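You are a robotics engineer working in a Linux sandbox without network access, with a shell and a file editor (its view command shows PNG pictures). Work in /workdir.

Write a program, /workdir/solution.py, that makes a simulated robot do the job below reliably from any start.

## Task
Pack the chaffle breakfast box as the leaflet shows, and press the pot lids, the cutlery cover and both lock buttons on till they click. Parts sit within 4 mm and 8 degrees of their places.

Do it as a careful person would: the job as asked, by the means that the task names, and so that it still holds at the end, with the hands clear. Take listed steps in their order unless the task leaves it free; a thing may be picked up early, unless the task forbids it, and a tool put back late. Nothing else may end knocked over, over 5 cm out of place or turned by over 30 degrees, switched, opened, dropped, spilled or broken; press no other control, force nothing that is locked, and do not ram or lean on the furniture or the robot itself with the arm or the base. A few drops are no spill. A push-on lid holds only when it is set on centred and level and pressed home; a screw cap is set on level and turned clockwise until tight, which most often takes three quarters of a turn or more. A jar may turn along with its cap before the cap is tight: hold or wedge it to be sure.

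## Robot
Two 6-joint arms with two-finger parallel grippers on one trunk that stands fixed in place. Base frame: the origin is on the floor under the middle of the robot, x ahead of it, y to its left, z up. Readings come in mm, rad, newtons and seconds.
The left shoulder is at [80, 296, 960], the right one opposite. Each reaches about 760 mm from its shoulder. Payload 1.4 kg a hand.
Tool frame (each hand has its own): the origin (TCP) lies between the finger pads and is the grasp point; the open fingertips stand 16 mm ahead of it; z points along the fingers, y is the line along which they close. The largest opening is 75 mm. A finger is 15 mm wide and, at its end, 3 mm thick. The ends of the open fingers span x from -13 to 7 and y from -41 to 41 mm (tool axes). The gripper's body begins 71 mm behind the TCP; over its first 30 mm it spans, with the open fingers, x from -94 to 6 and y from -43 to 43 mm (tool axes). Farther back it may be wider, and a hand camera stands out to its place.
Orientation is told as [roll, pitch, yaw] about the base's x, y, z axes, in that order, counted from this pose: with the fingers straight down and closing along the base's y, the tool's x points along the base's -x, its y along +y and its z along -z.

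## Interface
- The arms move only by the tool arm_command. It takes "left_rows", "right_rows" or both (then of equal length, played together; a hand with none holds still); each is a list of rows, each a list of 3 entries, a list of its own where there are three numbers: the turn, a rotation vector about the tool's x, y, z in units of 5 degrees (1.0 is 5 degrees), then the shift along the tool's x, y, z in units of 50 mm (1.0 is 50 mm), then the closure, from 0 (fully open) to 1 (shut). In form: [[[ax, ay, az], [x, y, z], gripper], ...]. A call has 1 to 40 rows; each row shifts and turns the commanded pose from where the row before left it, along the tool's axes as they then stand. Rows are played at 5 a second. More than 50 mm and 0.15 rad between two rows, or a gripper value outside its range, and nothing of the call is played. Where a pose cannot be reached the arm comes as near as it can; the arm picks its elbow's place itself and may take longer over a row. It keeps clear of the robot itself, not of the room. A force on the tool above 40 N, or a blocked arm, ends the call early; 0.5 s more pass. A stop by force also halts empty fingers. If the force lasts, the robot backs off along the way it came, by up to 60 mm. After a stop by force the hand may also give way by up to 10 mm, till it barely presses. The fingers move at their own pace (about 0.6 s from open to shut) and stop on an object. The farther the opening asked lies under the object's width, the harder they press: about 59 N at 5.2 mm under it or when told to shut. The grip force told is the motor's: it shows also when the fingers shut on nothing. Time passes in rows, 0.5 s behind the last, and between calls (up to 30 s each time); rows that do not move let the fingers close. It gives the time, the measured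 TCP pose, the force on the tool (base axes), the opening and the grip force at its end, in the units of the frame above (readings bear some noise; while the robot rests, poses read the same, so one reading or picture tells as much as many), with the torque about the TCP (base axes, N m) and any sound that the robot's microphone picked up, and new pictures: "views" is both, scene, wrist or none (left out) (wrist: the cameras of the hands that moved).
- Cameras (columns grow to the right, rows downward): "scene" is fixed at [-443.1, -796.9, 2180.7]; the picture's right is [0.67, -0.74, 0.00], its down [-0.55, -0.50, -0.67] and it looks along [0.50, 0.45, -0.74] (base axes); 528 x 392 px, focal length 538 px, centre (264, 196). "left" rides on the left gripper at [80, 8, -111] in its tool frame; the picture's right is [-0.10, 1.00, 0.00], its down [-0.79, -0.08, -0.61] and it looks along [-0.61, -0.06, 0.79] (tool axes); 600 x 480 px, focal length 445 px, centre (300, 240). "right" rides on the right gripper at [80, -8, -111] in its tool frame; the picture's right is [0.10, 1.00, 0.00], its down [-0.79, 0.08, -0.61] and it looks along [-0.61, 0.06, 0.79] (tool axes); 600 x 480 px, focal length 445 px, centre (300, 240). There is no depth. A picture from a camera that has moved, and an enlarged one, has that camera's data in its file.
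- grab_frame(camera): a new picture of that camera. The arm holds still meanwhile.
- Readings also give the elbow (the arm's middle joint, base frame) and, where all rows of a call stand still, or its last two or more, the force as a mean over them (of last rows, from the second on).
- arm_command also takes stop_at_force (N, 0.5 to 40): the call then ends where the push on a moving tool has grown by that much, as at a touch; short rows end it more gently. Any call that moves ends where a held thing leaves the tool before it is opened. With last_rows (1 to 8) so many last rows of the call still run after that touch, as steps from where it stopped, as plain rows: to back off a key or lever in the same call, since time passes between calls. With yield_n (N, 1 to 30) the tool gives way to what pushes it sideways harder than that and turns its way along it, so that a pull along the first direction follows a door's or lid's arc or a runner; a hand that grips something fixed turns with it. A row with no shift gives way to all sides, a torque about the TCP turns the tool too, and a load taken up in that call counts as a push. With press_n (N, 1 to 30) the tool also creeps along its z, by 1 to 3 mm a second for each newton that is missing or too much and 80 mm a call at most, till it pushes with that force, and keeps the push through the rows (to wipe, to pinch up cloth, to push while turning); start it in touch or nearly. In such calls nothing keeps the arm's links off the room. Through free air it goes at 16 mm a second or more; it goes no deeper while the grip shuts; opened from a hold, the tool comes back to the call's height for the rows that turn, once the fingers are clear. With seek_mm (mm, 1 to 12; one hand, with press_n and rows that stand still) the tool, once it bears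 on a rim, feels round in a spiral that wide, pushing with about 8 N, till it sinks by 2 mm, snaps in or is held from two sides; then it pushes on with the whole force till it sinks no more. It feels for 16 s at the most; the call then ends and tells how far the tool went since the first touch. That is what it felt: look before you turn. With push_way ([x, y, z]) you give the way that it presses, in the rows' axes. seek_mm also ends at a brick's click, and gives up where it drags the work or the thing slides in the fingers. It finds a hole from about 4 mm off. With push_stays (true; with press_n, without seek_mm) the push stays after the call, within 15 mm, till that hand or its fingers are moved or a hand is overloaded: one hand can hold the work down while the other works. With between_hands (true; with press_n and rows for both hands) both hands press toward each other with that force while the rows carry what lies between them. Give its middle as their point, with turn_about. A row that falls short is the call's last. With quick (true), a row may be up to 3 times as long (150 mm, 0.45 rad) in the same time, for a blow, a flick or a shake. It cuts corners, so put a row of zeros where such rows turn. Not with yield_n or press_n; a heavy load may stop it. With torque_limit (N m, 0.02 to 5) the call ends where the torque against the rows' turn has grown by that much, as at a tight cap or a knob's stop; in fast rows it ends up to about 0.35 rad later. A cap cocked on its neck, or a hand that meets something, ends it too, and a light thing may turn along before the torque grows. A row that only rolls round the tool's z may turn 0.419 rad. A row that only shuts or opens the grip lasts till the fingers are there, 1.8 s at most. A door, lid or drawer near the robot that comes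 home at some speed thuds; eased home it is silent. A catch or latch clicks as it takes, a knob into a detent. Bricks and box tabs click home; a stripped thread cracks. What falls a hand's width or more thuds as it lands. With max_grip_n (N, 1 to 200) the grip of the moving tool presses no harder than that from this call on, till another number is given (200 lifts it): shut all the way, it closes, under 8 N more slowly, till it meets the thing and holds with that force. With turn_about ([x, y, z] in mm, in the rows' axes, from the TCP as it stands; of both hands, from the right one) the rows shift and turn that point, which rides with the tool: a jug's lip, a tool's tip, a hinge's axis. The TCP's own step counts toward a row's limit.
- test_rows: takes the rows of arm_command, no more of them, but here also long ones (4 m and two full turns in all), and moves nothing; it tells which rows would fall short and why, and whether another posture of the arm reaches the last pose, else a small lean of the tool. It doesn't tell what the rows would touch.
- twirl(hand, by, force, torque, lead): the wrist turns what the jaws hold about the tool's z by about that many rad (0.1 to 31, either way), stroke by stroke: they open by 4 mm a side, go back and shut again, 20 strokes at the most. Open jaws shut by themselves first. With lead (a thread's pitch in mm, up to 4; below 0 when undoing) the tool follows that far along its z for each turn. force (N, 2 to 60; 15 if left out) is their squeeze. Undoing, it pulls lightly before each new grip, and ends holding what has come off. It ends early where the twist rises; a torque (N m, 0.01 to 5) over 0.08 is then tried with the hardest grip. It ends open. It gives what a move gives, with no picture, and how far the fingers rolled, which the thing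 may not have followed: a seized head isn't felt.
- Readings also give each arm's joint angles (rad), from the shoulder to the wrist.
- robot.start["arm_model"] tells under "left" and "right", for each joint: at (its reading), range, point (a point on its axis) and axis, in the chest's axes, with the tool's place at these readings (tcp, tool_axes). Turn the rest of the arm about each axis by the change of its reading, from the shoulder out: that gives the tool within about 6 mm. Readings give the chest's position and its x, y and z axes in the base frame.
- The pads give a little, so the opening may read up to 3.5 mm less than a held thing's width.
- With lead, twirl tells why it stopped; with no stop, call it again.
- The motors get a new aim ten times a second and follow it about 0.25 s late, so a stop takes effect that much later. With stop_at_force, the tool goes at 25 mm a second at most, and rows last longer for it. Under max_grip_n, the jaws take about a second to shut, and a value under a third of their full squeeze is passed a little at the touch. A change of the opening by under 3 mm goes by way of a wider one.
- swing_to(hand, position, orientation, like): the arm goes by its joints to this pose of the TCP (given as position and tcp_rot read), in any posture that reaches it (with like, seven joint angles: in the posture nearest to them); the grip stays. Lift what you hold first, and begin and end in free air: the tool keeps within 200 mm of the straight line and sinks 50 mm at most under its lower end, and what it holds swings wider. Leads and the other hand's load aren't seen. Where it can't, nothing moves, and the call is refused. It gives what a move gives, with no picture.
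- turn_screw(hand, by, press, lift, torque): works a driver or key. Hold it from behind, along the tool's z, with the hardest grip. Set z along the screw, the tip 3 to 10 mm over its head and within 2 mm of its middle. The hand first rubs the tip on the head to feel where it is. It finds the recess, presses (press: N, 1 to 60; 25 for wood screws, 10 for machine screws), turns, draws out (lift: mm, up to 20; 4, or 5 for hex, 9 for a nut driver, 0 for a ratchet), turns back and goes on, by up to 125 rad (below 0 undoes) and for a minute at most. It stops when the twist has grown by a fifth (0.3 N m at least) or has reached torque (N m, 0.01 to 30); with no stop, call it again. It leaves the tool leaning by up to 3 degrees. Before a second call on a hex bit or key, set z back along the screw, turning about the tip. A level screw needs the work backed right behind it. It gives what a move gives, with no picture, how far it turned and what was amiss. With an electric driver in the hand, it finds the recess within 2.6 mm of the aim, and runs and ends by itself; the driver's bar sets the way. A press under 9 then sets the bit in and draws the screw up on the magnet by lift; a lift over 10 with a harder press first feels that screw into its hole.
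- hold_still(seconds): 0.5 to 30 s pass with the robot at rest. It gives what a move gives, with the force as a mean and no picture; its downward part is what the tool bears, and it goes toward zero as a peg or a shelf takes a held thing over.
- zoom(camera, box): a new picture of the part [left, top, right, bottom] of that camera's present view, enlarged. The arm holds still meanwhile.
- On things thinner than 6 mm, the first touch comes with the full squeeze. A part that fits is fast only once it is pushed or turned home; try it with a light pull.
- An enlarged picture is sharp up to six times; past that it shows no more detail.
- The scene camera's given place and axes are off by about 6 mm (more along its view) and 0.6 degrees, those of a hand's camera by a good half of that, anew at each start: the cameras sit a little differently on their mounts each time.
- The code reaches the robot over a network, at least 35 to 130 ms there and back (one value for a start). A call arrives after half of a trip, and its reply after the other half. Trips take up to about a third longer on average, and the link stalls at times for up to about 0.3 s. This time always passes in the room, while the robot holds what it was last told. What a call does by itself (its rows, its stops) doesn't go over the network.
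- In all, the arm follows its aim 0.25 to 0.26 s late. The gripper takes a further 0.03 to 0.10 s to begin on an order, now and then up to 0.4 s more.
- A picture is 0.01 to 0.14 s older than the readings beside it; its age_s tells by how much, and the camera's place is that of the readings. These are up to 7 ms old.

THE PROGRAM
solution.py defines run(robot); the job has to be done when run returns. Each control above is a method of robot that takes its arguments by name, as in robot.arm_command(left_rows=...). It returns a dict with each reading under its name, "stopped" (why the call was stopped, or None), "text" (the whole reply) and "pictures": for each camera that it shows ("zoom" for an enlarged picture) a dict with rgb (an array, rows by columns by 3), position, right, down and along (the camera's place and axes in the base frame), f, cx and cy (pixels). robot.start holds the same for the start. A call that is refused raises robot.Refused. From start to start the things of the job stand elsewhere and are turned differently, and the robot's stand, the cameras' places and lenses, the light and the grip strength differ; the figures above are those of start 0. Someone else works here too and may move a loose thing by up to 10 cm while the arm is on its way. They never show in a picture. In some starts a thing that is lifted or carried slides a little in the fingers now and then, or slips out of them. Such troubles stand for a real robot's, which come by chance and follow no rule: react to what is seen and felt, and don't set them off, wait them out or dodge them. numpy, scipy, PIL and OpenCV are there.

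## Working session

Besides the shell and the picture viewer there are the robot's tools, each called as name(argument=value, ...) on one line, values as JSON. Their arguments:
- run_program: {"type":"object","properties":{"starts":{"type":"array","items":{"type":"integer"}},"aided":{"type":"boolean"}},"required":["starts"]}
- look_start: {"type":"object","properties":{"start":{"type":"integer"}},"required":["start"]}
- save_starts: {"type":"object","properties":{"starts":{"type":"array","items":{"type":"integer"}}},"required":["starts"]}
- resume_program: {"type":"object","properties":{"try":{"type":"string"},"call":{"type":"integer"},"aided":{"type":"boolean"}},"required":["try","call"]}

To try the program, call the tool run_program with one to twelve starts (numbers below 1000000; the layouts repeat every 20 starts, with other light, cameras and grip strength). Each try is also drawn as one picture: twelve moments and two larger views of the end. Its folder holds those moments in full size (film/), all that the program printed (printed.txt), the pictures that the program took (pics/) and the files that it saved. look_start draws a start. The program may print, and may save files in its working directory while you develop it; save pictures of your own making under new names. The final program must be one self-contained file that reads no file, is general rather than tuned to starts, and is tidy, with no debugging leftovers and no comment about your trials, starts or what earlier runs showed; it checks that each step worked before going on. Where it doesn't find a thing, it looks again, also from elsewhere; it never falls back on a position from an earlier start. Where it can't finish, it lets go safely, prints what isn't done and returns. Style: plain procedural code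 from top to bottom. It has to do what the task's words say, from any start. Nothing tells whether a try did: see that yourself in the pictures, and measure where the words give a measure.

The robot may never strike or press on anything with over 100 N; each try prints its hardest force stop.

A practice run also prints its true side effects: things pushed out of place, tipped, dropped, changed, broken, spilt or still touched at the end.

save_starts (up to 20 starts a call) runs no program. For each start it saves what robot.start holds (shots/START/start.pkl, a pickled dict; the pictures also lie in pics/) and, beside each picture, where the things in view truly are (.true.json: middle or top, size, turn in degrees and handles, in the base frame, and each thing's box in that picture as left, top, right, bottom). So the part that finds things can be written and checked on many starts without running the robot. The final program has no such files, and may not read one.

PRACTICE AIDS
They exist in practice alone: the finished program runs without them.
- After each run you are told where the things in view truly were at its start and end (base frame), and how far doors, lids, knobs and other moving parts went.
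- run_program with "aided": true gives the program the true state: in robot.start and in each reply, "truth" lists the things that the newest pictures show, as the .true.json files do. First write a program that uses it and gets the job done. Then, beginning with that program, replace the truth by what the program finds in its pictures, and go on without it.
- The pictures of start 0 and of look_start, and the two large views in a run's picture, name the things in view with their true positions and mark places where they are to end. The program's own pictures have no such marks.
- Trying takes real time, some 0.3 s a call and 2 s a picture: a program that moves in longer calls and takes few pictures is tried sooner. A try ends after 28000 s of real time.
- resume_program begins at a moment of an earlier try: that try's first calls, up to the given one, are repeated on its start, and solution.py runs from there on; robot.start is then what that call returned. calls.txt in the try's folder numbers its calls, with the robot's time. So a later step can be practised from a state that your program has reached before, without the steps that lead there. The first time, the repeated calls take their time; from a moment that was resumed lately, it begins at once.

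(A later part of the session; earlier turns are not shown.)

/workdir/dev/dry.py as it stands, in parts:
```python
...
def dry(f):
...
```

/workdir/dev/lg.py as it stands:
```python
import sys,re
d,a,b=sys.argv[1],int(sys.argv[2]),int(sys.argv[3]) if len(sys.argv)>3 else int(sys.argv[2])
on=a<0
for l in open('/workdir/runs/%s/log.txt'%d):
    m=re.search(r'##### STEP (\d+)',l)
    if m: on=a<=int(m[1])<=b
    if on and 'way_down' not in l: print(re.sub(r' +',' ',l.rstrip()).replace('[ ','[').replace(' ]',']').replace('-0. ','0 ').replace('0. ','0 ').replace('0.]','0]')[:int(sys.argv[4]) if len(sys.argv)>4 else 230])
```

run_program(starts=[6,17,19,3,12,8], aided=true)

```text
start 6: the program ran to its end; ended at 120 s after 77 calls; force stops 0; side effects: none; picture: runs/019_start6/film.png
truly, at the start (base frame, mm): breakfast box middle [578.0, 1.0, 778.0], turned -85.0 degrees; long divider middle [670.0, 250.0, 775.0], turned -84.0 degrees; short divider middle [638.0, 247.0, 775.0], turned -84.0 degrees; short divider middle [607.0, 243.0, 775.0], turned -84.0 degrees; ice pack middle [601.0, 481.0, 766.0], turned -43.0 degrees; chaffle half middle [357.0, 311.0, 763.0], turned 7.0 degrees; chaffle half middle [392.0, 153.0, 763.0], turned 178.0 degrees; chaffle half middle [778.0, 141.0, 763.0], turned 77.0 degrees; chaffle half middle [523.0, 460.0, 763.0], turned 105.0 degrees; sausage link middle [529.0, 351.0, 750.0], turned -52.0 degrees; syrup pot middle [423.0, 74.0, 759.0], turned 50.0 degrees; cream cheese pot middle [352.0, 4.0, 759.0], turned -95.0 degrees; breakfast box lid middle [598.0, -300.0, 748.0], turned -90.0 degrees; travel fork middle [313.0, -379.0, 744.0], turned -85.0 degrees; travel spoon middle [379.0, -323.0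, 744.0], turned -99.0 degrees; pot lid middle [405.0, -183.0, 745.0], turned -116.0 degrees
truly, at the end (base frame, mm): breakfast box middle [578.0, 1.0, 778.0], turned -85.0 degrees; long divider middle [670.0, 250.0, 775.0], turned -84.0 degrees; short divider middle [638.0, 247.0, 775.0], turned -84.0 degrees; short divider middle [607.0, 243.0, 775.0], turned -84.0 degrees; ice pack middle [601.0, 481.0, 766.0], turned -43.0 degrees; chaffle half middle [357.0, 311.0, 763.0], turned 7.0 degrees; chaffle half middle [392.0, 153.0, 763.0], turned 178.0 degrees; chaffle half middle [523.0, 460.0, 763.0], turned 105.0 degrees; sausage link middle [695.0, 397.0, 750.0], turned -13.0 degrees; sausage link middle [529.0, 351.0, 750.0], turned -52.0 degrees; syrup pot middle [423.0, 74.0, 759.0], turned 50.0 degrees; cream cheese pot middle [352.0, 4.0, 759.0], turned -95.0 degrees; breakfast box lid middle [598.0, -300.0, 748.0], turned -90.0 degrees; travel fork middle [313.0, -379.0, 744.0], turned -85.0 degrees; travel spoon middle [379.0, -323.0, 744.0], turned -99.0 degrees; pot lid middle [405.0, -183.0, 745.0], turned -116.0 degrees
gave up chaffle no hand can get hold of the chaffle

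start 17: the program ran to its end; ended at 164 s after 110 calls; force stops 0; side effects: none; picture: runs/019_start17/film.png
truly, at the start (base frame, mm): breakfast box middle [532.0, -162.0, 778.0], turned 89.0 degrees; long divider middle [614.0, 127.0, 775.0], turned -88.0 degrees; short divider middle [582.0, 126.0, 775.0], turned -88.0 degrees; short divider middle [550.0, 125.0, 775.0], turned -88.0 degrees; ice pack middle [514.0, 249.0, 766.0], turned -177.0 degrees; chaffle half middle [497.0, 118.0, 763.0], turned 104.0 degrees; chaffle half middle [630.0, 296.0, 763.0], turned -129.0 degrees; chaffle half middle [785.0, 160.0, 763.0], turned -132.0 degrees; chaffle half middle [651.0, 6.0, 763.0], turned -169.0 degrees; sausage link middle [518.0, 335.0, 750.0], turned -117.0 degrees; sausage link middle [417.0, 357.0, 750.0], turned -127.0 degrees; syrup pot middle [280.0, 231.0, 759.0], turned -40.0 degrees; cream cheese pot middle [390.0, -7.0, 759.0], turned -96.0 degrees; breakfast box lid middle [548.0, -450.0, 748.0], turned -90.0 degrees; travel fork middle [344.0, -500.0, 744.0], turned -81.0 degrees; travel spoon middle [275.0, -473.0, 744.0], turned 83.0 degrees
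truly, at the end (base frame, mm): breakfast box middle [532.0, -162.0, 778.0], turned 89.0 degrees; long divider middle [614.0, 127.0, 775.0], turned -88.0 degrees; chaffle half middle [497.0, 118.0, 763.0], turned 104.0 degrees; chaffle half middle [630.0, 296.0, 763.0], turned -129.0 degrees; chaffle half middle [784.0, 167.0, 746.0], turned -140.0 degrees; chaffle half middle [651.0, 6.0, 763.0], turned -169.0 degrees; sausage link middle [417.0, 357.0, 750.0], turned -127.0 degrees; syrup pot middle [280.0, 231.0, 759.0], turned -40.0 degrees; breakfast box lid middle [548.0, -450.0, 748.0], turned -90.0 degrees; travel fork middle [344.0, -500.0, 744.0], turned -81.0 degrees; travel spoon middle [275.0, -473.0, 744.0], turned 83.0 degrees; pot lid middle [274.0, -93.0, 745.0], turned 131.0 degrees; pot lid middle [304.0, -204.0, 745.0], turned 29.0 degrees; cutlery cover middle [417.0, -476.0, 746.0], turned -87.0 degrees; lock button middle [390.0, -296.0, 747.0], turned 20.0 degrees; lock button middle [370.0, -193.0, 747.0], turned 155.0 degrees
gave up chaffle no hand can get hold of the chaffle

start 19: the program ran to its end; ended at 169 s after 107 calls; force stops 0; side effects: none; picture: runs/019_start19/film.png
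truly, at the start (base frame, mm): breakfast box middle [552.0, -79.0, 778.0], turned -96.0 degrees; long divider middle [755.0, 113.0, 775.0], turned -77.0 degrees; short divider middle [724.0, 106.0, 775.0], turned -77.0 degrees; short divider middle [693.0, 99.0, 775.0], turned -77.0 degrees; ice pack middle [704.0, 275.0, 766.0], turned -130.0 degrees; chaffle half middle [438.0, 410.0, 763.0], turned -7.0 degrees; chaffle half middle [356.0, 198.0, 769.0], turned 42.0 degrees; chaffle half middle [552.0, 195.0, 763.0], turned 108.0 degrees; chaffle half middle [789.0, 364.0, 763.0], turned 115.0 degrees; sausage link middle [364.0, 335.0, 756.0], turned -44.0 degrees; sausage link middle [440.0, 234.0, 759.0], turned 86.0 degrees; syrup pot middle [375.0, -122.0, 759.0], turned 110.0 degrees; cream cheese pot middle [378.0, -15.0, 759.0], turned 81.0 degrees; breakfast box lid middle [590.0, -386.0, 748.0], turned -89.0 degrees; travel fork middle [393.0, -435.0, 744.0], turned -90.0 degrees; travel spoon middle [348.0, -453.0, 744.0], turned -95.0 degrees
truly, at the end (base frame, mm): breakfast box middle [552.0, -79.0, 778.0], turned -96.0 degrees; chaffle half middle [438.0, 410.0, 763.0], turned -7.0 degrees; chaffle half middle [789.0, 364.0, 763.0], turned 115.0 degrees; syrup pot middle [375.0, -122.0, 759.0], turned 110.0 degrees; cream cheese pot middle [378.0, -15.0, 759.0], turned 81.0 degrees; breakfast box lid middle [590.0, -386.0, 748.0], turned -89.0 degrees; travel fork middle [393.0, -435.0, 744.0], turned -90.0 degrees; travel spoon middle [348.0, -453.0, 744.0], turned -95.0 degrees; pot lid middle [387.0, -281.0, 745.0], turned -140.0 degrees; pot lid middle [393.0, -194.0, 745.0], turned 94.0 degrees; cutlery cover middle [460.0, -430.0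, 746.0], turned -90.0 degrees; lock button middle [376.0, -71.0, 747.0], turned 88.0 degrees; lock button middle [329.0, -285.0, 747.0], turned 6.0 degrees; divider stand middle [724.0, 106.0, 752.0], turned -77.0 degrees; leaflet middle [795.0, -240.0, 873.0], turned -90.0 degrees; linen caddy middle [553.0, 660.0, 771.0], turned -90.0 degrees
gave up chaffle the chaffle has shifted

start 3: the program ran to its end; ended at 162 s after 100 calls; force stops 0; side effects: none; picture: runs/019_start3/film.png
truly, at the start (base frame, mm): breakfast box middle [556.0, -47.0, 778.0], turned -89.0 degrees; long divider middle [636.0, 182.0, 775.0], turned -103.0 degrees; short divider middle [605.0, 190.0, 775.0], turned -103.0 degrees; short divider middle [574.0, 197.0, 775.0], turned -103.0 degrees; ice pack middle [790.0, 367.0, 766.0], turned 100.0 degrees; chaffle half middle [499.0, 343.0, 763.0], turned 91.0 degrees; chaffle half middle [364.0, 101.0, 763.0], turned 10.0 degrees; chaffle half middle [403.0, 443.0, 763.0], turned -21.0 degrees; chaffle half middle [361.0, 357.0, 769.0], turned 173.0 degrees; sausage link middle [343.0, 296.0, 750.0], turned -7.0 degrees; sausage link middle [545.0, 420.0, 750.0], turned 101.0 degrees; syrup pot middle [362.0, -127.0, 759.0], turned 49.0 degrees; cream cheese pot middle [370.0, 42.0, 759.0], turned 81.0 degrees; breakfast box lid middle [598.0, -350.0, 748.0], turned -90.0 degrees; travel fork middle [398.0, -430.0, 744.0], turned -94.0 degrees; travel spoon middle [331.0, -376.0, 744.0], turned -92.0 degrees
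truly, at the end (base frame, mm): breakfast box middle [556.0, -47.0, 778.0], turned -89.0 degrees; long divider middle [636.0, 182.0, 775.0], turned -103.0 degrees; short divider middle [605.0, 190.0, 775.0], turned -103.0 degrees; short divider middle [574.0, 197.0, 775.0], turned -103.0 degrees; ice pack middle [693.0, 321.0, 766.0], turned -175.0 degrees; chaffle half middle [364.0, 101.0, 763.0], turned 10.0 degrees; chaffle half middle [403.0, 443.0, 763.0], turned -21.0 degrees; sausage link middle [343.0, 296.0, 750.0], turned -7.0 degrees; sausage link middle [545.0, 420.0, 750.0], turned 101.0 degrees; syrup pot middle [362.0, -127.0, 759.0], turned 49.0 degrees; cream cheese pot middle [370.0, 42.0, 759.0], turned 81.0 degrees; breakfast box lid middle [598.0, -350.0, 748.0], turned -90.0 degrees; travel fork middle [398.0, -430.0, 744.0], turned -94.0 degrees; travel spoon middle [331.0, -376.0, 744.0], turned -92.0 degrees; pot lid middle [388.0, -51.0, 745.0], turned -171.0 degrees; pot lid middle [365.0, -217.0, 745.0], turned 98.0 degrees

start 12: the program ran to its end; ended at 128 s after 75 calls; force stops 0; side effects: none; picture: runs/019_start12/film.png
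truly, at the start (base frame, mm): breakfast box middle [557.0, 116.0, 778.0], turned -87.0 degrees; long divider middle [662.0, 366.0, 775.0], turned -92.0 degrees; short divider middle [630.0, 367.0, 775.0], turned -92.0 degrees; short divider middle [598.0, 368.0, 775.0], turned -92.0 degrees; ice pack middle [801.0, 348.0, 766.0], turned -72.0 degrees; chaffle half middle [356.0, 458.0, 763.0], turned -109.0 degrees; chaffle half middle [328.0, 347.0, 763.0], turned 100.0 degrees; chaffle half middle [427.0, 187.0, 763.0], turned 82.0 degrees; chaffle half middle [550.0, 588.0, 763.0], turned 60.0 degrees; sausage link middle [430.0, 463.0, 759.0], turned -78.0 degrees; sausage link middle [522.0, 473.0, 750.0], turned -141.0 degrees; syrup pot middle [361.0, 220.0, 759.0], turned 162.0 degrees; cream cheese pot middle [399.0, 49.0, 759.0], turned -102.0 degrees; breakfast box lid middle [597.0, -177.0, 748.0], turned -91.0 degrees; travel fork middle [391.0, -279.0, 744.0], turned -90.0 degrees; travel spoon middle [348.0, -251.0, 744.0], turned -85.0 degrees
truly, at the end (base frame, mm): breakfast box middle [557.0, 116.0, 778.0], turned -87.0 degrees; long divider middle [662.0, 366.0, 775.0], turned -92.0 degrees; short divider middle [630.0, 367.0, 775.0], turned -92.0 degrees; short divider middle [598.0, 368.0, 775.0], turned -92.0 degrees; ice pack middle [801.0, 348.0, 766.0], turned -72.0 degrees; chaffle half middle [356.0, 458.0, 763.0], turned -109.0 degrees; chaffle half middle [328.0, 347.0, 763.0], turned 100.0 degrees; chaffle half middle [427.0, 187.0, 763.0], turned 82.0 degrees; chaffle half middle [550.0, 588.0, 763.0], turned 60.0 degrees; sausage link middle [430.0, 463.0, 759.0], turned -78.0 degrees; sausage link middle [522.0, 473.0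, 750.0], turned -141.0 degrees; syrup pot middle [361.0, 220.0, 759.0], turned 162.0 degrees; cream cheese pot middle [399.0, 49.0, 759.0], turned -102.0 degrees; breakfast box lid middle [597.0, -177.0, 748.0], turned -91.0 degrees; travel fork middle [391.0, -279.0, 744.0], turned -90.0 degrees; travel spoon middle [348.0, -251.0, 744.0], turned -85.0 degrees
gave up ice pack no hand can get hold of the ice pack

start 8: the program ran to its end; ended at 260 s after 180 calls; force stops 0; side effects: none; picture: runs/019_start8/film.png
truly, at the start (base frame, mm): breakfast box middle [553.0, 3.0, 778.0], turned -87.0 degrees; long divider middle [653.0, 276.0, 775.0], turned -84.0 degrees; short divider middle [621.0, 272.0, 775.0], turned -84.0 degrees; short divider middle [589.0, 269.0, 775.0], turned -84.0 degrees; ice pack middle [775.0, 154.0, 766.0], turned 62.0 degrees; chaffle half middle [485.0, 393.0, 772.0], turned 136.0 degrees; chaffle half middle [465.0, 251.0, 770.0], turned -101.0 degrees; chaffle half middle [775.0, 309.0, 763.0], turned 61.0 degrees; chaffle half middle [332.0, 158.0, 763.0], turned 86.0 degrees; sausage link middle [349.0, 470.0, 750.0], turned 88.0 degrees; sausage link middle [359.0, 337.0, 750.0], turned 90.0 degrees; syrup pot middle [414.0, -23.0, 759.0], turned 101.0 degrees; cream cheese pot middle [335.0, -33.0, 759.0], turned 56.0 degrees; breakfast box lid middle [598.0, -300.0, 748.0], turned -90.0 degrees; travel fork middle [322.0, -370.0, 744.0], turned -86.0 degrees; travel spoon middle [386.0, -310.0, 744.0], turned -84.0 degrees
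truly, at the end (base frame, mm): breakfast box middle [553.0, 3.0, 778.0], turned -87.0 degrees; long divider middle [653.0, 276.0, 775.0], turned -84.0 degrees; short divider middle [621.0, 272.0, 775.0], turned -84.0 degrees; short divider middle [589.0, 269.0, 775.0], turned -84.0 degrees; ice pack middle [777.0, 163.0, 752.0], turned 33.0 degrees; chaffle half middle [465.0, 251.0, 770.0], turned -101.0 degrees; chaffle half middle [790.0, 303.0, 746.0], turned 49.0 degrees; sausage link middle [349.0, 470.0, 750.0], turned 88.0 degrees; syrup pot middle [414.0, -23.0, 759.0], turned 101.0 degrees; cream cheese pot middle [335.0, -33.0, 759.0], turned 56.0 degrees; breakfast box lid middle [598.0, -300.0, 748.0], turned -90.0 degrees; travel fork middle [322.0, -370.0, 744.0], turned -86.0 degrees; travel spoon middle [386.0, -310.0, 744.0], turned -84.0 degrees; pot lid middle [392.0, 125.0, 745.0], turned 118.0 degrees; pot lid middle [349.0, 46.0, 745.0], turned 20.0 degrees; cutlery cover middle [460.0, -330.0, 746.0], turned -88.0 degrees
gave up ice pack no hand can get hold of the ice pack
gave up chaffle no hand can get hold of the chaffle
```

```bash
cd /workdir
for s in 17 8 19 3; do echo == $s; python3 dev/lg.py 019_start$s 0 1 190 | grep -v "lower\|settle\|TEXT" | head -14; done
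```

```text
== 17
 117.8 c75 p34 ##### STEP 0 chaffle [780 159. 763.]
 117.8 c75 p34 grab left chaffle [780 159. 763.] mark 1.20 which 0 span 32 UNSOUND lean64 roll43 at [5. 0 32.] slant [44. 0 -11.]
 124.6 c78 p35 observe chaffle s0.94 d[1. -1.2 -0.8 0 -0.2 -0.4] warp [-0.1 -0.2 0 0 0 0] truth-mine [0.6 -0.7 0.8]
 124.6 c78 p35 recover !!! the chaffle has shifted [52.3, 74.7]
 124.6 c78 p35 grab left chaffle [778. 159. 762.] mark 1.54 which 0 span 30 UNSOUND lean63 roll43 at [11. 0 32.] slant [43. 0 -8.]
 128.9 c81 p36 observe chaffle s0.95 d[0.1 0.9 0 0 -0.4 0.1] warp [0 0.1 0 0 0 0] truth-mine [1.2 0 0.8]
 140.0 c90 p36 grab -> opening 12.60
 141.7 c91 p36 drag chaffle [0 0 0 0 0 0] lean64 roll43
 146.4 c95 p36 drag -> [781. 156. 762.]
 147.8 c97 p37 observe chaffle s0.51 d[0.2 -0.2 0.2 0 0 0.9] warp [0 0 0 0 0 0] truth-mine [10.9 2.9 -16.3]
 147.8 c97 p37 grab left chaffle [780 156. 763.] mark 1.65 which 0 span 26 UNSOUND lean62 roll38 at [9. 0 34.] slant [38. 0 -6.]
 152.3 c100 p38 observe chaffle s0.07 d[0 0 0 0 0 0] warp [0 0 0 0 0 -0] truth-mine [10.9 2.9 -16.3]
 152.3 c100 p38 find_again -> chaffle False [780 156. 763.] -140.20
 152.3 c100 p38 find_again -> chaffle False [780 156. 763.] -140.20
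== 8
 120.6 c75 p34 ##### STEP 0 ice pack [782. 150 766.]
 120.6 c75 p34 grab left ice pack [782. 150 766.] mark -0.87 which 0 span 47 UNSOUND lean63 roll41 at [-30 0 35.] slant [42. 0 -23.]
 125.9 c78 p35 observe ice pack s0.97 d[-1.5 -1.1 -0.2 0.1 0 -0.5] warp [-0.1 -0.4 -0.2 0 0 0] truth-mine [2.1 -1.5 0.3]
 138.3 c87 p35 grab -> opening 23.90
 139.1 c88 p35 drag ice pack [0 0 0 0 0 0] lean65 roll42
 143.1 c92 p35 drag -> [777. 153. 766.]
 144.4 c94 p36 observe ice pack s0.06 d[0 0 0 0 0 0] warp [0 0 0 0 0 0] truth-mine [-6.2 5.7 -13.7]
 144.4 c94 p36 find_again -> ice pack False [777. 153. 766.] -142.39
 144.4 c94 p36 find_again -> ice pack False [777. 153. 766.] -142.39
 144.4 c94 p36 recover !!! the ice pack is not where it was [36.4, 75.0]
 144.4 c94 p36 look_for ice pack
 158.9 c104 p41 look_for -> [784. 158. 752.] [0 1. 0.01]
 158.9 c104 p41 recover !!! no hand can get hold of the ice pack [36.4, 75.0]
 158.9 c104 p41 recover !!! no hand can get hold of the ice pack [36.4, 75.0]
== 19
 120.1 c77 p35 ##### STEP 0 chaffle [803. 368. 763.]
 120.1 c77 p35 grab left chaffle [803. 368. 763.] mark -2.63 which 0 span 30 UNSOUND lean56 roll55 at [0 0 35.] slant [55. 0 7.]
 126.1 c80 p36 observe chaffle s0.89 d[0.1 -2.2 -2.9 1.2 0.1 -0.1] warp [0.1 -0.8 -0.3 -0.1 0 -0] truth-mine [-2. 1.3 2.7]
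 126.1 c80 p36 recover !!! the chaffle has shifted [55.1, 75.1]
 126.1 c80 p36 grab left chaffle [800 366. 760] mark -2.23 which 0 span 28 UNSOUND lean54 roll52 at [-6. 0 37.] slant [51. 0 7.]
 130.3 c83 p37 observe chaffle s0.16 d[0 0 0 0 0 0] warp [0 0 0 0 0 -0] truth-mine [-2. 1.3 2.7]
 130.3 c83 p37 find_again -> chaffle False [800 366. 760] -64.39
 130.3 c83 p37 find_again -> chaffle False [800 366. 760] -64.39
 130.3 c83 p37 recover !!! the chaffle is not where it was [52.7, 75.1]
 130.3 c83 p37 look_for chaffle
 140.7 c93 p42 look_for -> [803. 368. 763.] [0 0 1.]
 140.7 c93 p42 grab left chaffle [803. 368. 763.] mark -2.65 which 0 span 30 UNSOUND lean56 roll55 at [-5. 0 34.] slant [55. 0 6.]
 147.8 c96 p43 observe chaffle s0.28 d[0 0 0 0 0 0] warp [0 0 0 0 0 -0] truth-mine [0.1 -1.3 -0.2]
 147.8 c96 p43 find_again -> chaffle False [803. 368. 763.] -64.29
== 3
 123.1 c76 p34 ##### STEP 0 ice pack [785. 370 766.]
 123.1 c76 p34 grab left ice pack [785. 370 766.] mark -1.62 which 0 span 52 UNSOUND lean64 roll39 at [3. 0 36.] slant [-42. 0 31.]
 129.9 c79 p35 observe ice pack s1.00 d[-2.2 -1.3 0.3 -0.1 -0.1 -0.4] warp [0.7 -0.5 0.1 0 0 -0] truth-mine [-2.9 -4.6 -0.4]
 144.4 c91 p35 grab -> opening 23.80
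 145.3 c92 p35 drag ice pack [46.1 138.2 0.1 0.1 -0.1 53.7] lean42 roll0
 160.8 c98 p35 drag -> [656. 319. 767.]
 162.2 c100 p36 observe ice pack s0.21 d[0 0 0 0 0 0] warp [0 0 0 0 0 0] truth-mine [-4.6 29.1 -0.4]
 162.2 c100 p36 find_again -> ice pack True [689. 326. 767.] -174.56
 162.2 c100 p36 observe ice pack s0.94 d[0 0 0.1 0 0 -0] warp [0.2 0 0.3 0 0 0] truth-mine [2. -4.5 -0.8]
 162.2 c100 p36 SOUND lean42 roll0 [689. 326. 767.]
 162.2 c100 p36 ##### STEP 1 chaffle [492. 347. 763.]
 162.2 c100 p36 SOUND lean1 roll0 [492. 347. 763.]
```

```bash
cd /workdir; ls; wc -l src/*; cat solution.py; cat dev/drv.py
```

```text
ck
dev
pics
runs
shots
solution.py
src
start0
states
   140 src/a_geometry.py
   126 src/b_models.py
   228 src/c_arm.py
   201 src/d_space.py
   343 src/e_vision.py
   140 src/f_looking.py
   211 src/g_finding.py
   324 src/h_grips.py
   189 src/i_observing.py
   295 src/j_handling.py
   234 src/k_job.py
  2431 total
import sys; sys.path.insert(0,'/workdir/dev')
import drv
def run(robot): drv.far(robot)
"""development driver: logging, checkpoints, debug pictures"""
import sys; sys.path.insert(0,'/workdir/dev')
from u import *
import core, u, functools, traceback, glob, zlib, json, re
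START=os.getcwd().split('start')[-1]; CALLS=[0]; DEPTH=[0]
def L(*a):
    with open('log.txt','a') as f: print('%6.1f c%d p%d'%(WORLD.get('t') or 0,CALLS[0],len(u.LOG)),' '*DEPTH[0]+' '.join(x if isinstance(x,str) else '%.2f'%x if isinstance(x,float) else str(x) for x in a),file=f)
class Counting:
    def __init__(s,r): s.r=r; s.start=r.start; s.Refused=r.Refused
    def __getattr__(s,n):
        f=getattr(s.r,n)
        def g(**k):
            CALLS[0]+=1
            try: r=f(**k)
            except s.Refused as e: L('REFUSED',n,str(e)[:300]); raise
            tx=r.get('text','')
            extra=[l for l in tx.split('\n') if l.strip() and not re.match(r'(stops so far|t:|left_|right_|\w+ joints allow|chest|picture|truth|\s*(left|right|zoom|scene):)',l)]
            if extra and n not in('grab_frame','zoom','swing_to'): L('TEXT',' | '.join(extra)[:400], *(['q']+[str(r[h+'_joint angles']) for h in SIDE if h+'_rows' in k] if 'reach' in tx else []))
            if 'truth' in r and r['truth']: WORLD['truth']=r['truth']
            return r
        return g
def wrap(name,pre=None,post=None):
    f=getattr(core,name)
    @functools.wraps(f)
    def g(*a,**k):
        if pre: L(name,*pre(*a,**k)); DEPTH[0]+=1
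        try: r=f(*a,**k)
        finally: DEPTH[0]-=bool(pre)
        if post:
            o=post(r,*a,**k)
            if o is not None: L(name+' ->',*o)
        return r
    setattr(core,name,g)
def sd(M): v=unscrew(M); return str(np.r_[v[:3],v[3:]/DEG].round(1))
def tdesc(t): return 'lean%.0f roll%.0f'%(np.degrees(np.arccos(-t[2,2])),np.degrees(np.arcsin(abs(t[2,1]))))
def snap(views,parts,tag):
    ims=[draw(v,[(KINDS[p['kind']],p['pose'],(255,0,255) if k==len(parts)-1 else (0,255,255)) for k,p in enumerate(parts)]) for v in views]
    os.makedirs('dbg',exist_ok=True)
    for v,im in zip(views,ims): cv2.imwrite('dbg/%03d.jpg'%v.get('n',0),im[...,::-1],[cv2.IMWRITE_JPEG_QUALITY,88])
def true_rel(part):
    T=WORLD.get('truth') or []; b=[t for t in T if t['name']=='breakfast box']; box=WORLD['box']['pose']
    c=[t for t in T if NAMES.get(t['name'],t['name'])==part['kind']]
    if not b or not c: return ''
    B=shift(*b[0]['centre'][:2],740)@about(2,b[0]['yaw']*DEG); mine=apply(inverse(box),[centre_of(part)])[0]
    e=min((apply(inverse(B),[t['centre']])[0]-mine for t in c),key=norm); return 'truth-mine '+str(e.round(1))
def hooks():
    record()
    oo=core.observe
    def observe(views,things):
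        core.update_held(); b=[p['pose'].copy() for p,_ in things]; r=oo(views,things)
        L('observe',*['%s s%.2f d%s'%(p['kind'],s,sd(inverse(B)@p['pose'])) for (p,_),s,B in zip(things,r[1],b)],'warp',*[sd(inverse(tool_pose(v['hand']))@r[0][v['hand']]@tool_pose(v['hand'])) for v in views[-1:]],true_rel(things[-1][0]))
        snap(views,[p for p,_ in things],'o'); return r
    core.observe=observe
    sh=core.still_held
    def still_held(part,views):
        g=part['grasp'].copy(); r=sh(part,views); core.update_held(); snap(views,[part],'h')
        if not r or abs(g-part['grasp']).max()>0: L('still_held',r,'slid',sd(part['grasp']@inverse(g)))
        return r
    core.still_held=still_held
    wrap('grab',lambda h,p,g:(h,p['kind'],centre_of(p).round(),'mark',float(g['mark'][0]),'which',g['which'][0],'span %.0f'%g['span'][0],'' if g['sound'][0] else 'UNSOUND',tdesc(p['pose']@g['tool'][0]),'at',g['grip'][0][:3,3].round(),'slant',str((unscrew(g['tool'][0]@inverse(g['grip'][0]))[3:]/DEG).round())),lambda r,h,p,g:('opening',ARMS[h]['opening']))
    wrap('set_down',lambda p,t,w,b=None:(p['hand'],p['kind'],t['poses'](w)[0][:3,3].round(),'drop',float(t['drop'](w)[0]),tdesc(t['poses'](w)[0]@inverse(p['grasp']))))
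    wrap('hand_over',lambda p,plan:(p['hand'],p['kind'],plan['pose'][:3,3].round(),plan['taken']['grip'][0][:3,3].round(),'mark',float(plan['mark'])))
    wrap('look_for',lambda p:(p['kind'],),lambda r,p:(centre_of(p).round(),p['pose'][2,:3].round(2)))
    wrap('find_box',lambda:(),lambda r:(WORLD['box']['pose'][:3,3].round(),))
    wrap('recover',lambda t:SETBACKS.__setitem__(0,SETBACKS[0]+1) or ('!!!',str(t),[a['opening'] for a in ARMS.values()]))
    wrap('lower',None,lambda r,h,g,hs,*a:(np.round(hs,1),'left',float(r),'F',ARMS[h]['force'].round(),'xy',(tool_pose(h)-g)[:2,3].round(1)))
    wrap('settle',None,lambda r,h,g,tol=0.7,*a,**k:(r.round(1),) if norm(r)>tol*1.4 else None)
    wrap('drag',lambda h,t,l,p:(l['kind'],sd(inverse(l['pose'])@p),tdesc(t)),lambda r,h,t,l,p:(centre_of(l).round(),)); wrap('press',lambda h,g,p,n:(h,),lambda r,h,g,p,n:(WORLD['heard']-n,(apply(tool_pose(h),[p])-apply(g,[p]))[0].round(1)))
    wrap('find_again',None,lambda r,p,v,*a:(p['kind'],r,centre_of(p).round(),float(heading(p['pose'])/DEG)))
    os_=core.send
    def send(hand,*a,**k):
        q0=ARMS[hand]['q'].copy(); a0=ARMS[hand]['aim'].copy(); r=os_(hand,*a,**k)
        with open('sends.pkl','ab') as f: pickle.dump((hand,q0,a0,ARMS[hand]['aim'],ARMS[hand]['q'],ARMS[hand]['force'],sys._getframe(1).f_code.co_name,sys._getframe(2).f_code.co_name,ARMS[hand]['part'] and ARMS[hand]['part']['kind']),f)
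        return r
    core.send=send
    wrap('way_down',None,lambda r,*a:(float(top_mark(r)),))
    wrap('box_goal',None,lambda r:(WORLD['box']['pose'][:2,3].round(),r[0][:2,3].round(),[p['kind'] for p in r[1]]))
    wrap('seat_error',None,lambda r,p,s:(p['kind'],r[0].round(1),float(r[1])))
def checkpoint(step):
    WORLD['step']=step; core.read(WORLD['robot'].hold_still(seconds=0.5))
    b=zlib.compress(pickle.dumps((ARMS,{k:v for k,v in WORLD.items() if k!='robot'},PARTS,SIGHTINGS,SPOTS,CALLS[0])),1)
    open('/workdir/ck/%s_%.1f.ck'%(START,WORLD['t']),'wb').write(b); L('=== CHECKPOINT step',step,'call',CALLS[0],'cpu %.0f'%time.process_time())
def restore(name):
    a,w,p,s,sp,c=pickle.loads(zlib.decompress(open(name,'rb').read())); ARMS.clear(); ARMS.update(a); WORLD.update(w); PARTS[:]=p; SIGHTINGS[:]=s; SPOTS[:]=sp; CALLS[0]=c
def setup(robot):
    hooks(); robot=Counting(robot); t=robot.start['t']
    if t>1:
        restore(min(glob.glob('/workdir/ck/%s_*.ck'%START),key=lambda f:abs(float(f.split('_')[-1][:-3])-t))); WORLD['robot']=robot; core.read(robot.start)
    return robot
def prepare(robot):
    robot=setup(robot); core.print=lambda *a:None
    if robot.start['t']<1:
        core.begin(robot); WORLD['tag']='find'; core.persist(core.find_box); WORLD['tag']='cal'
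        for h in ('right','left'): core.persist(core.calibrate_arm,h); core.travel(h,home(h))
        WORLD['tag']='survey'; core.take_stock(); WORLD['tag']='work'; checkpoint(-1)
        if int(START)<20 and not os.path.exists('/workdir/states/start'+START): os.makedirs('/workdir/states/start'+START); save_state('/workdir/states/start%s/state.pkl'%START)
def main(robot,last=99):
    k=-1
    try:
        prepare(robot)
        if WORLD['step']<0 and last>=0: core.persist(core.bring_box_near,tries=TRIES[0]); checkpoint(0)
        for k in range(max(WORLD['step'],0),min(last,len(STEPS))):
            L('##### STEP',k,STEPS[k][0]); core.persist(core.do_step,*STEPS[k],tries=TRIES[0]); checkpoint(k+1)
        for h in SIDE: core.travel(h,home(h))
        print('done, setbacks',SETBACKS[0])
    except Setback as e: L('GIVING UP STEP',k,str(e)); print('gave up',k,e)
    except Exception: L(traceback.format_exc()[-1500:]); print('FAILED',k)
def far(robot):
    try:
        prepare(robot)
        P=[p for p in PARTS if p['kind'] in('chaffle','ice pack')]
        for k,p in enumerate(sorted(P,key=lambda p:-norm((centre_of(p)-shoulder('left'))[:2]))[:2]):
            def once():
                for _ in range(5):
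                    g=picks('left',p,relief())
                    if g['sound'][:1].any(): return L('SOUND',tdesc(p['pose']@g['tool'][0]),centre_of(p).round())
                    core.fetch(p); core.last_look('left',p,tool_pose('left'),relief())
            L('##### STEP',k,p['kind'],centre_of(p).round())
            try: core.persist(once,tries=4)
            except Setback as e: L('GIVING UP',str(e)); print('gave up',p['kind'],e); p['lost']=False; p['pose']=shift(0,0,0) if p['pose'] is None else p['pose']
    except Exception: L(traceback.format_exc()[-1500:]); print('FAILED')
TRIES=[5]; SETBACKS=[0]
```

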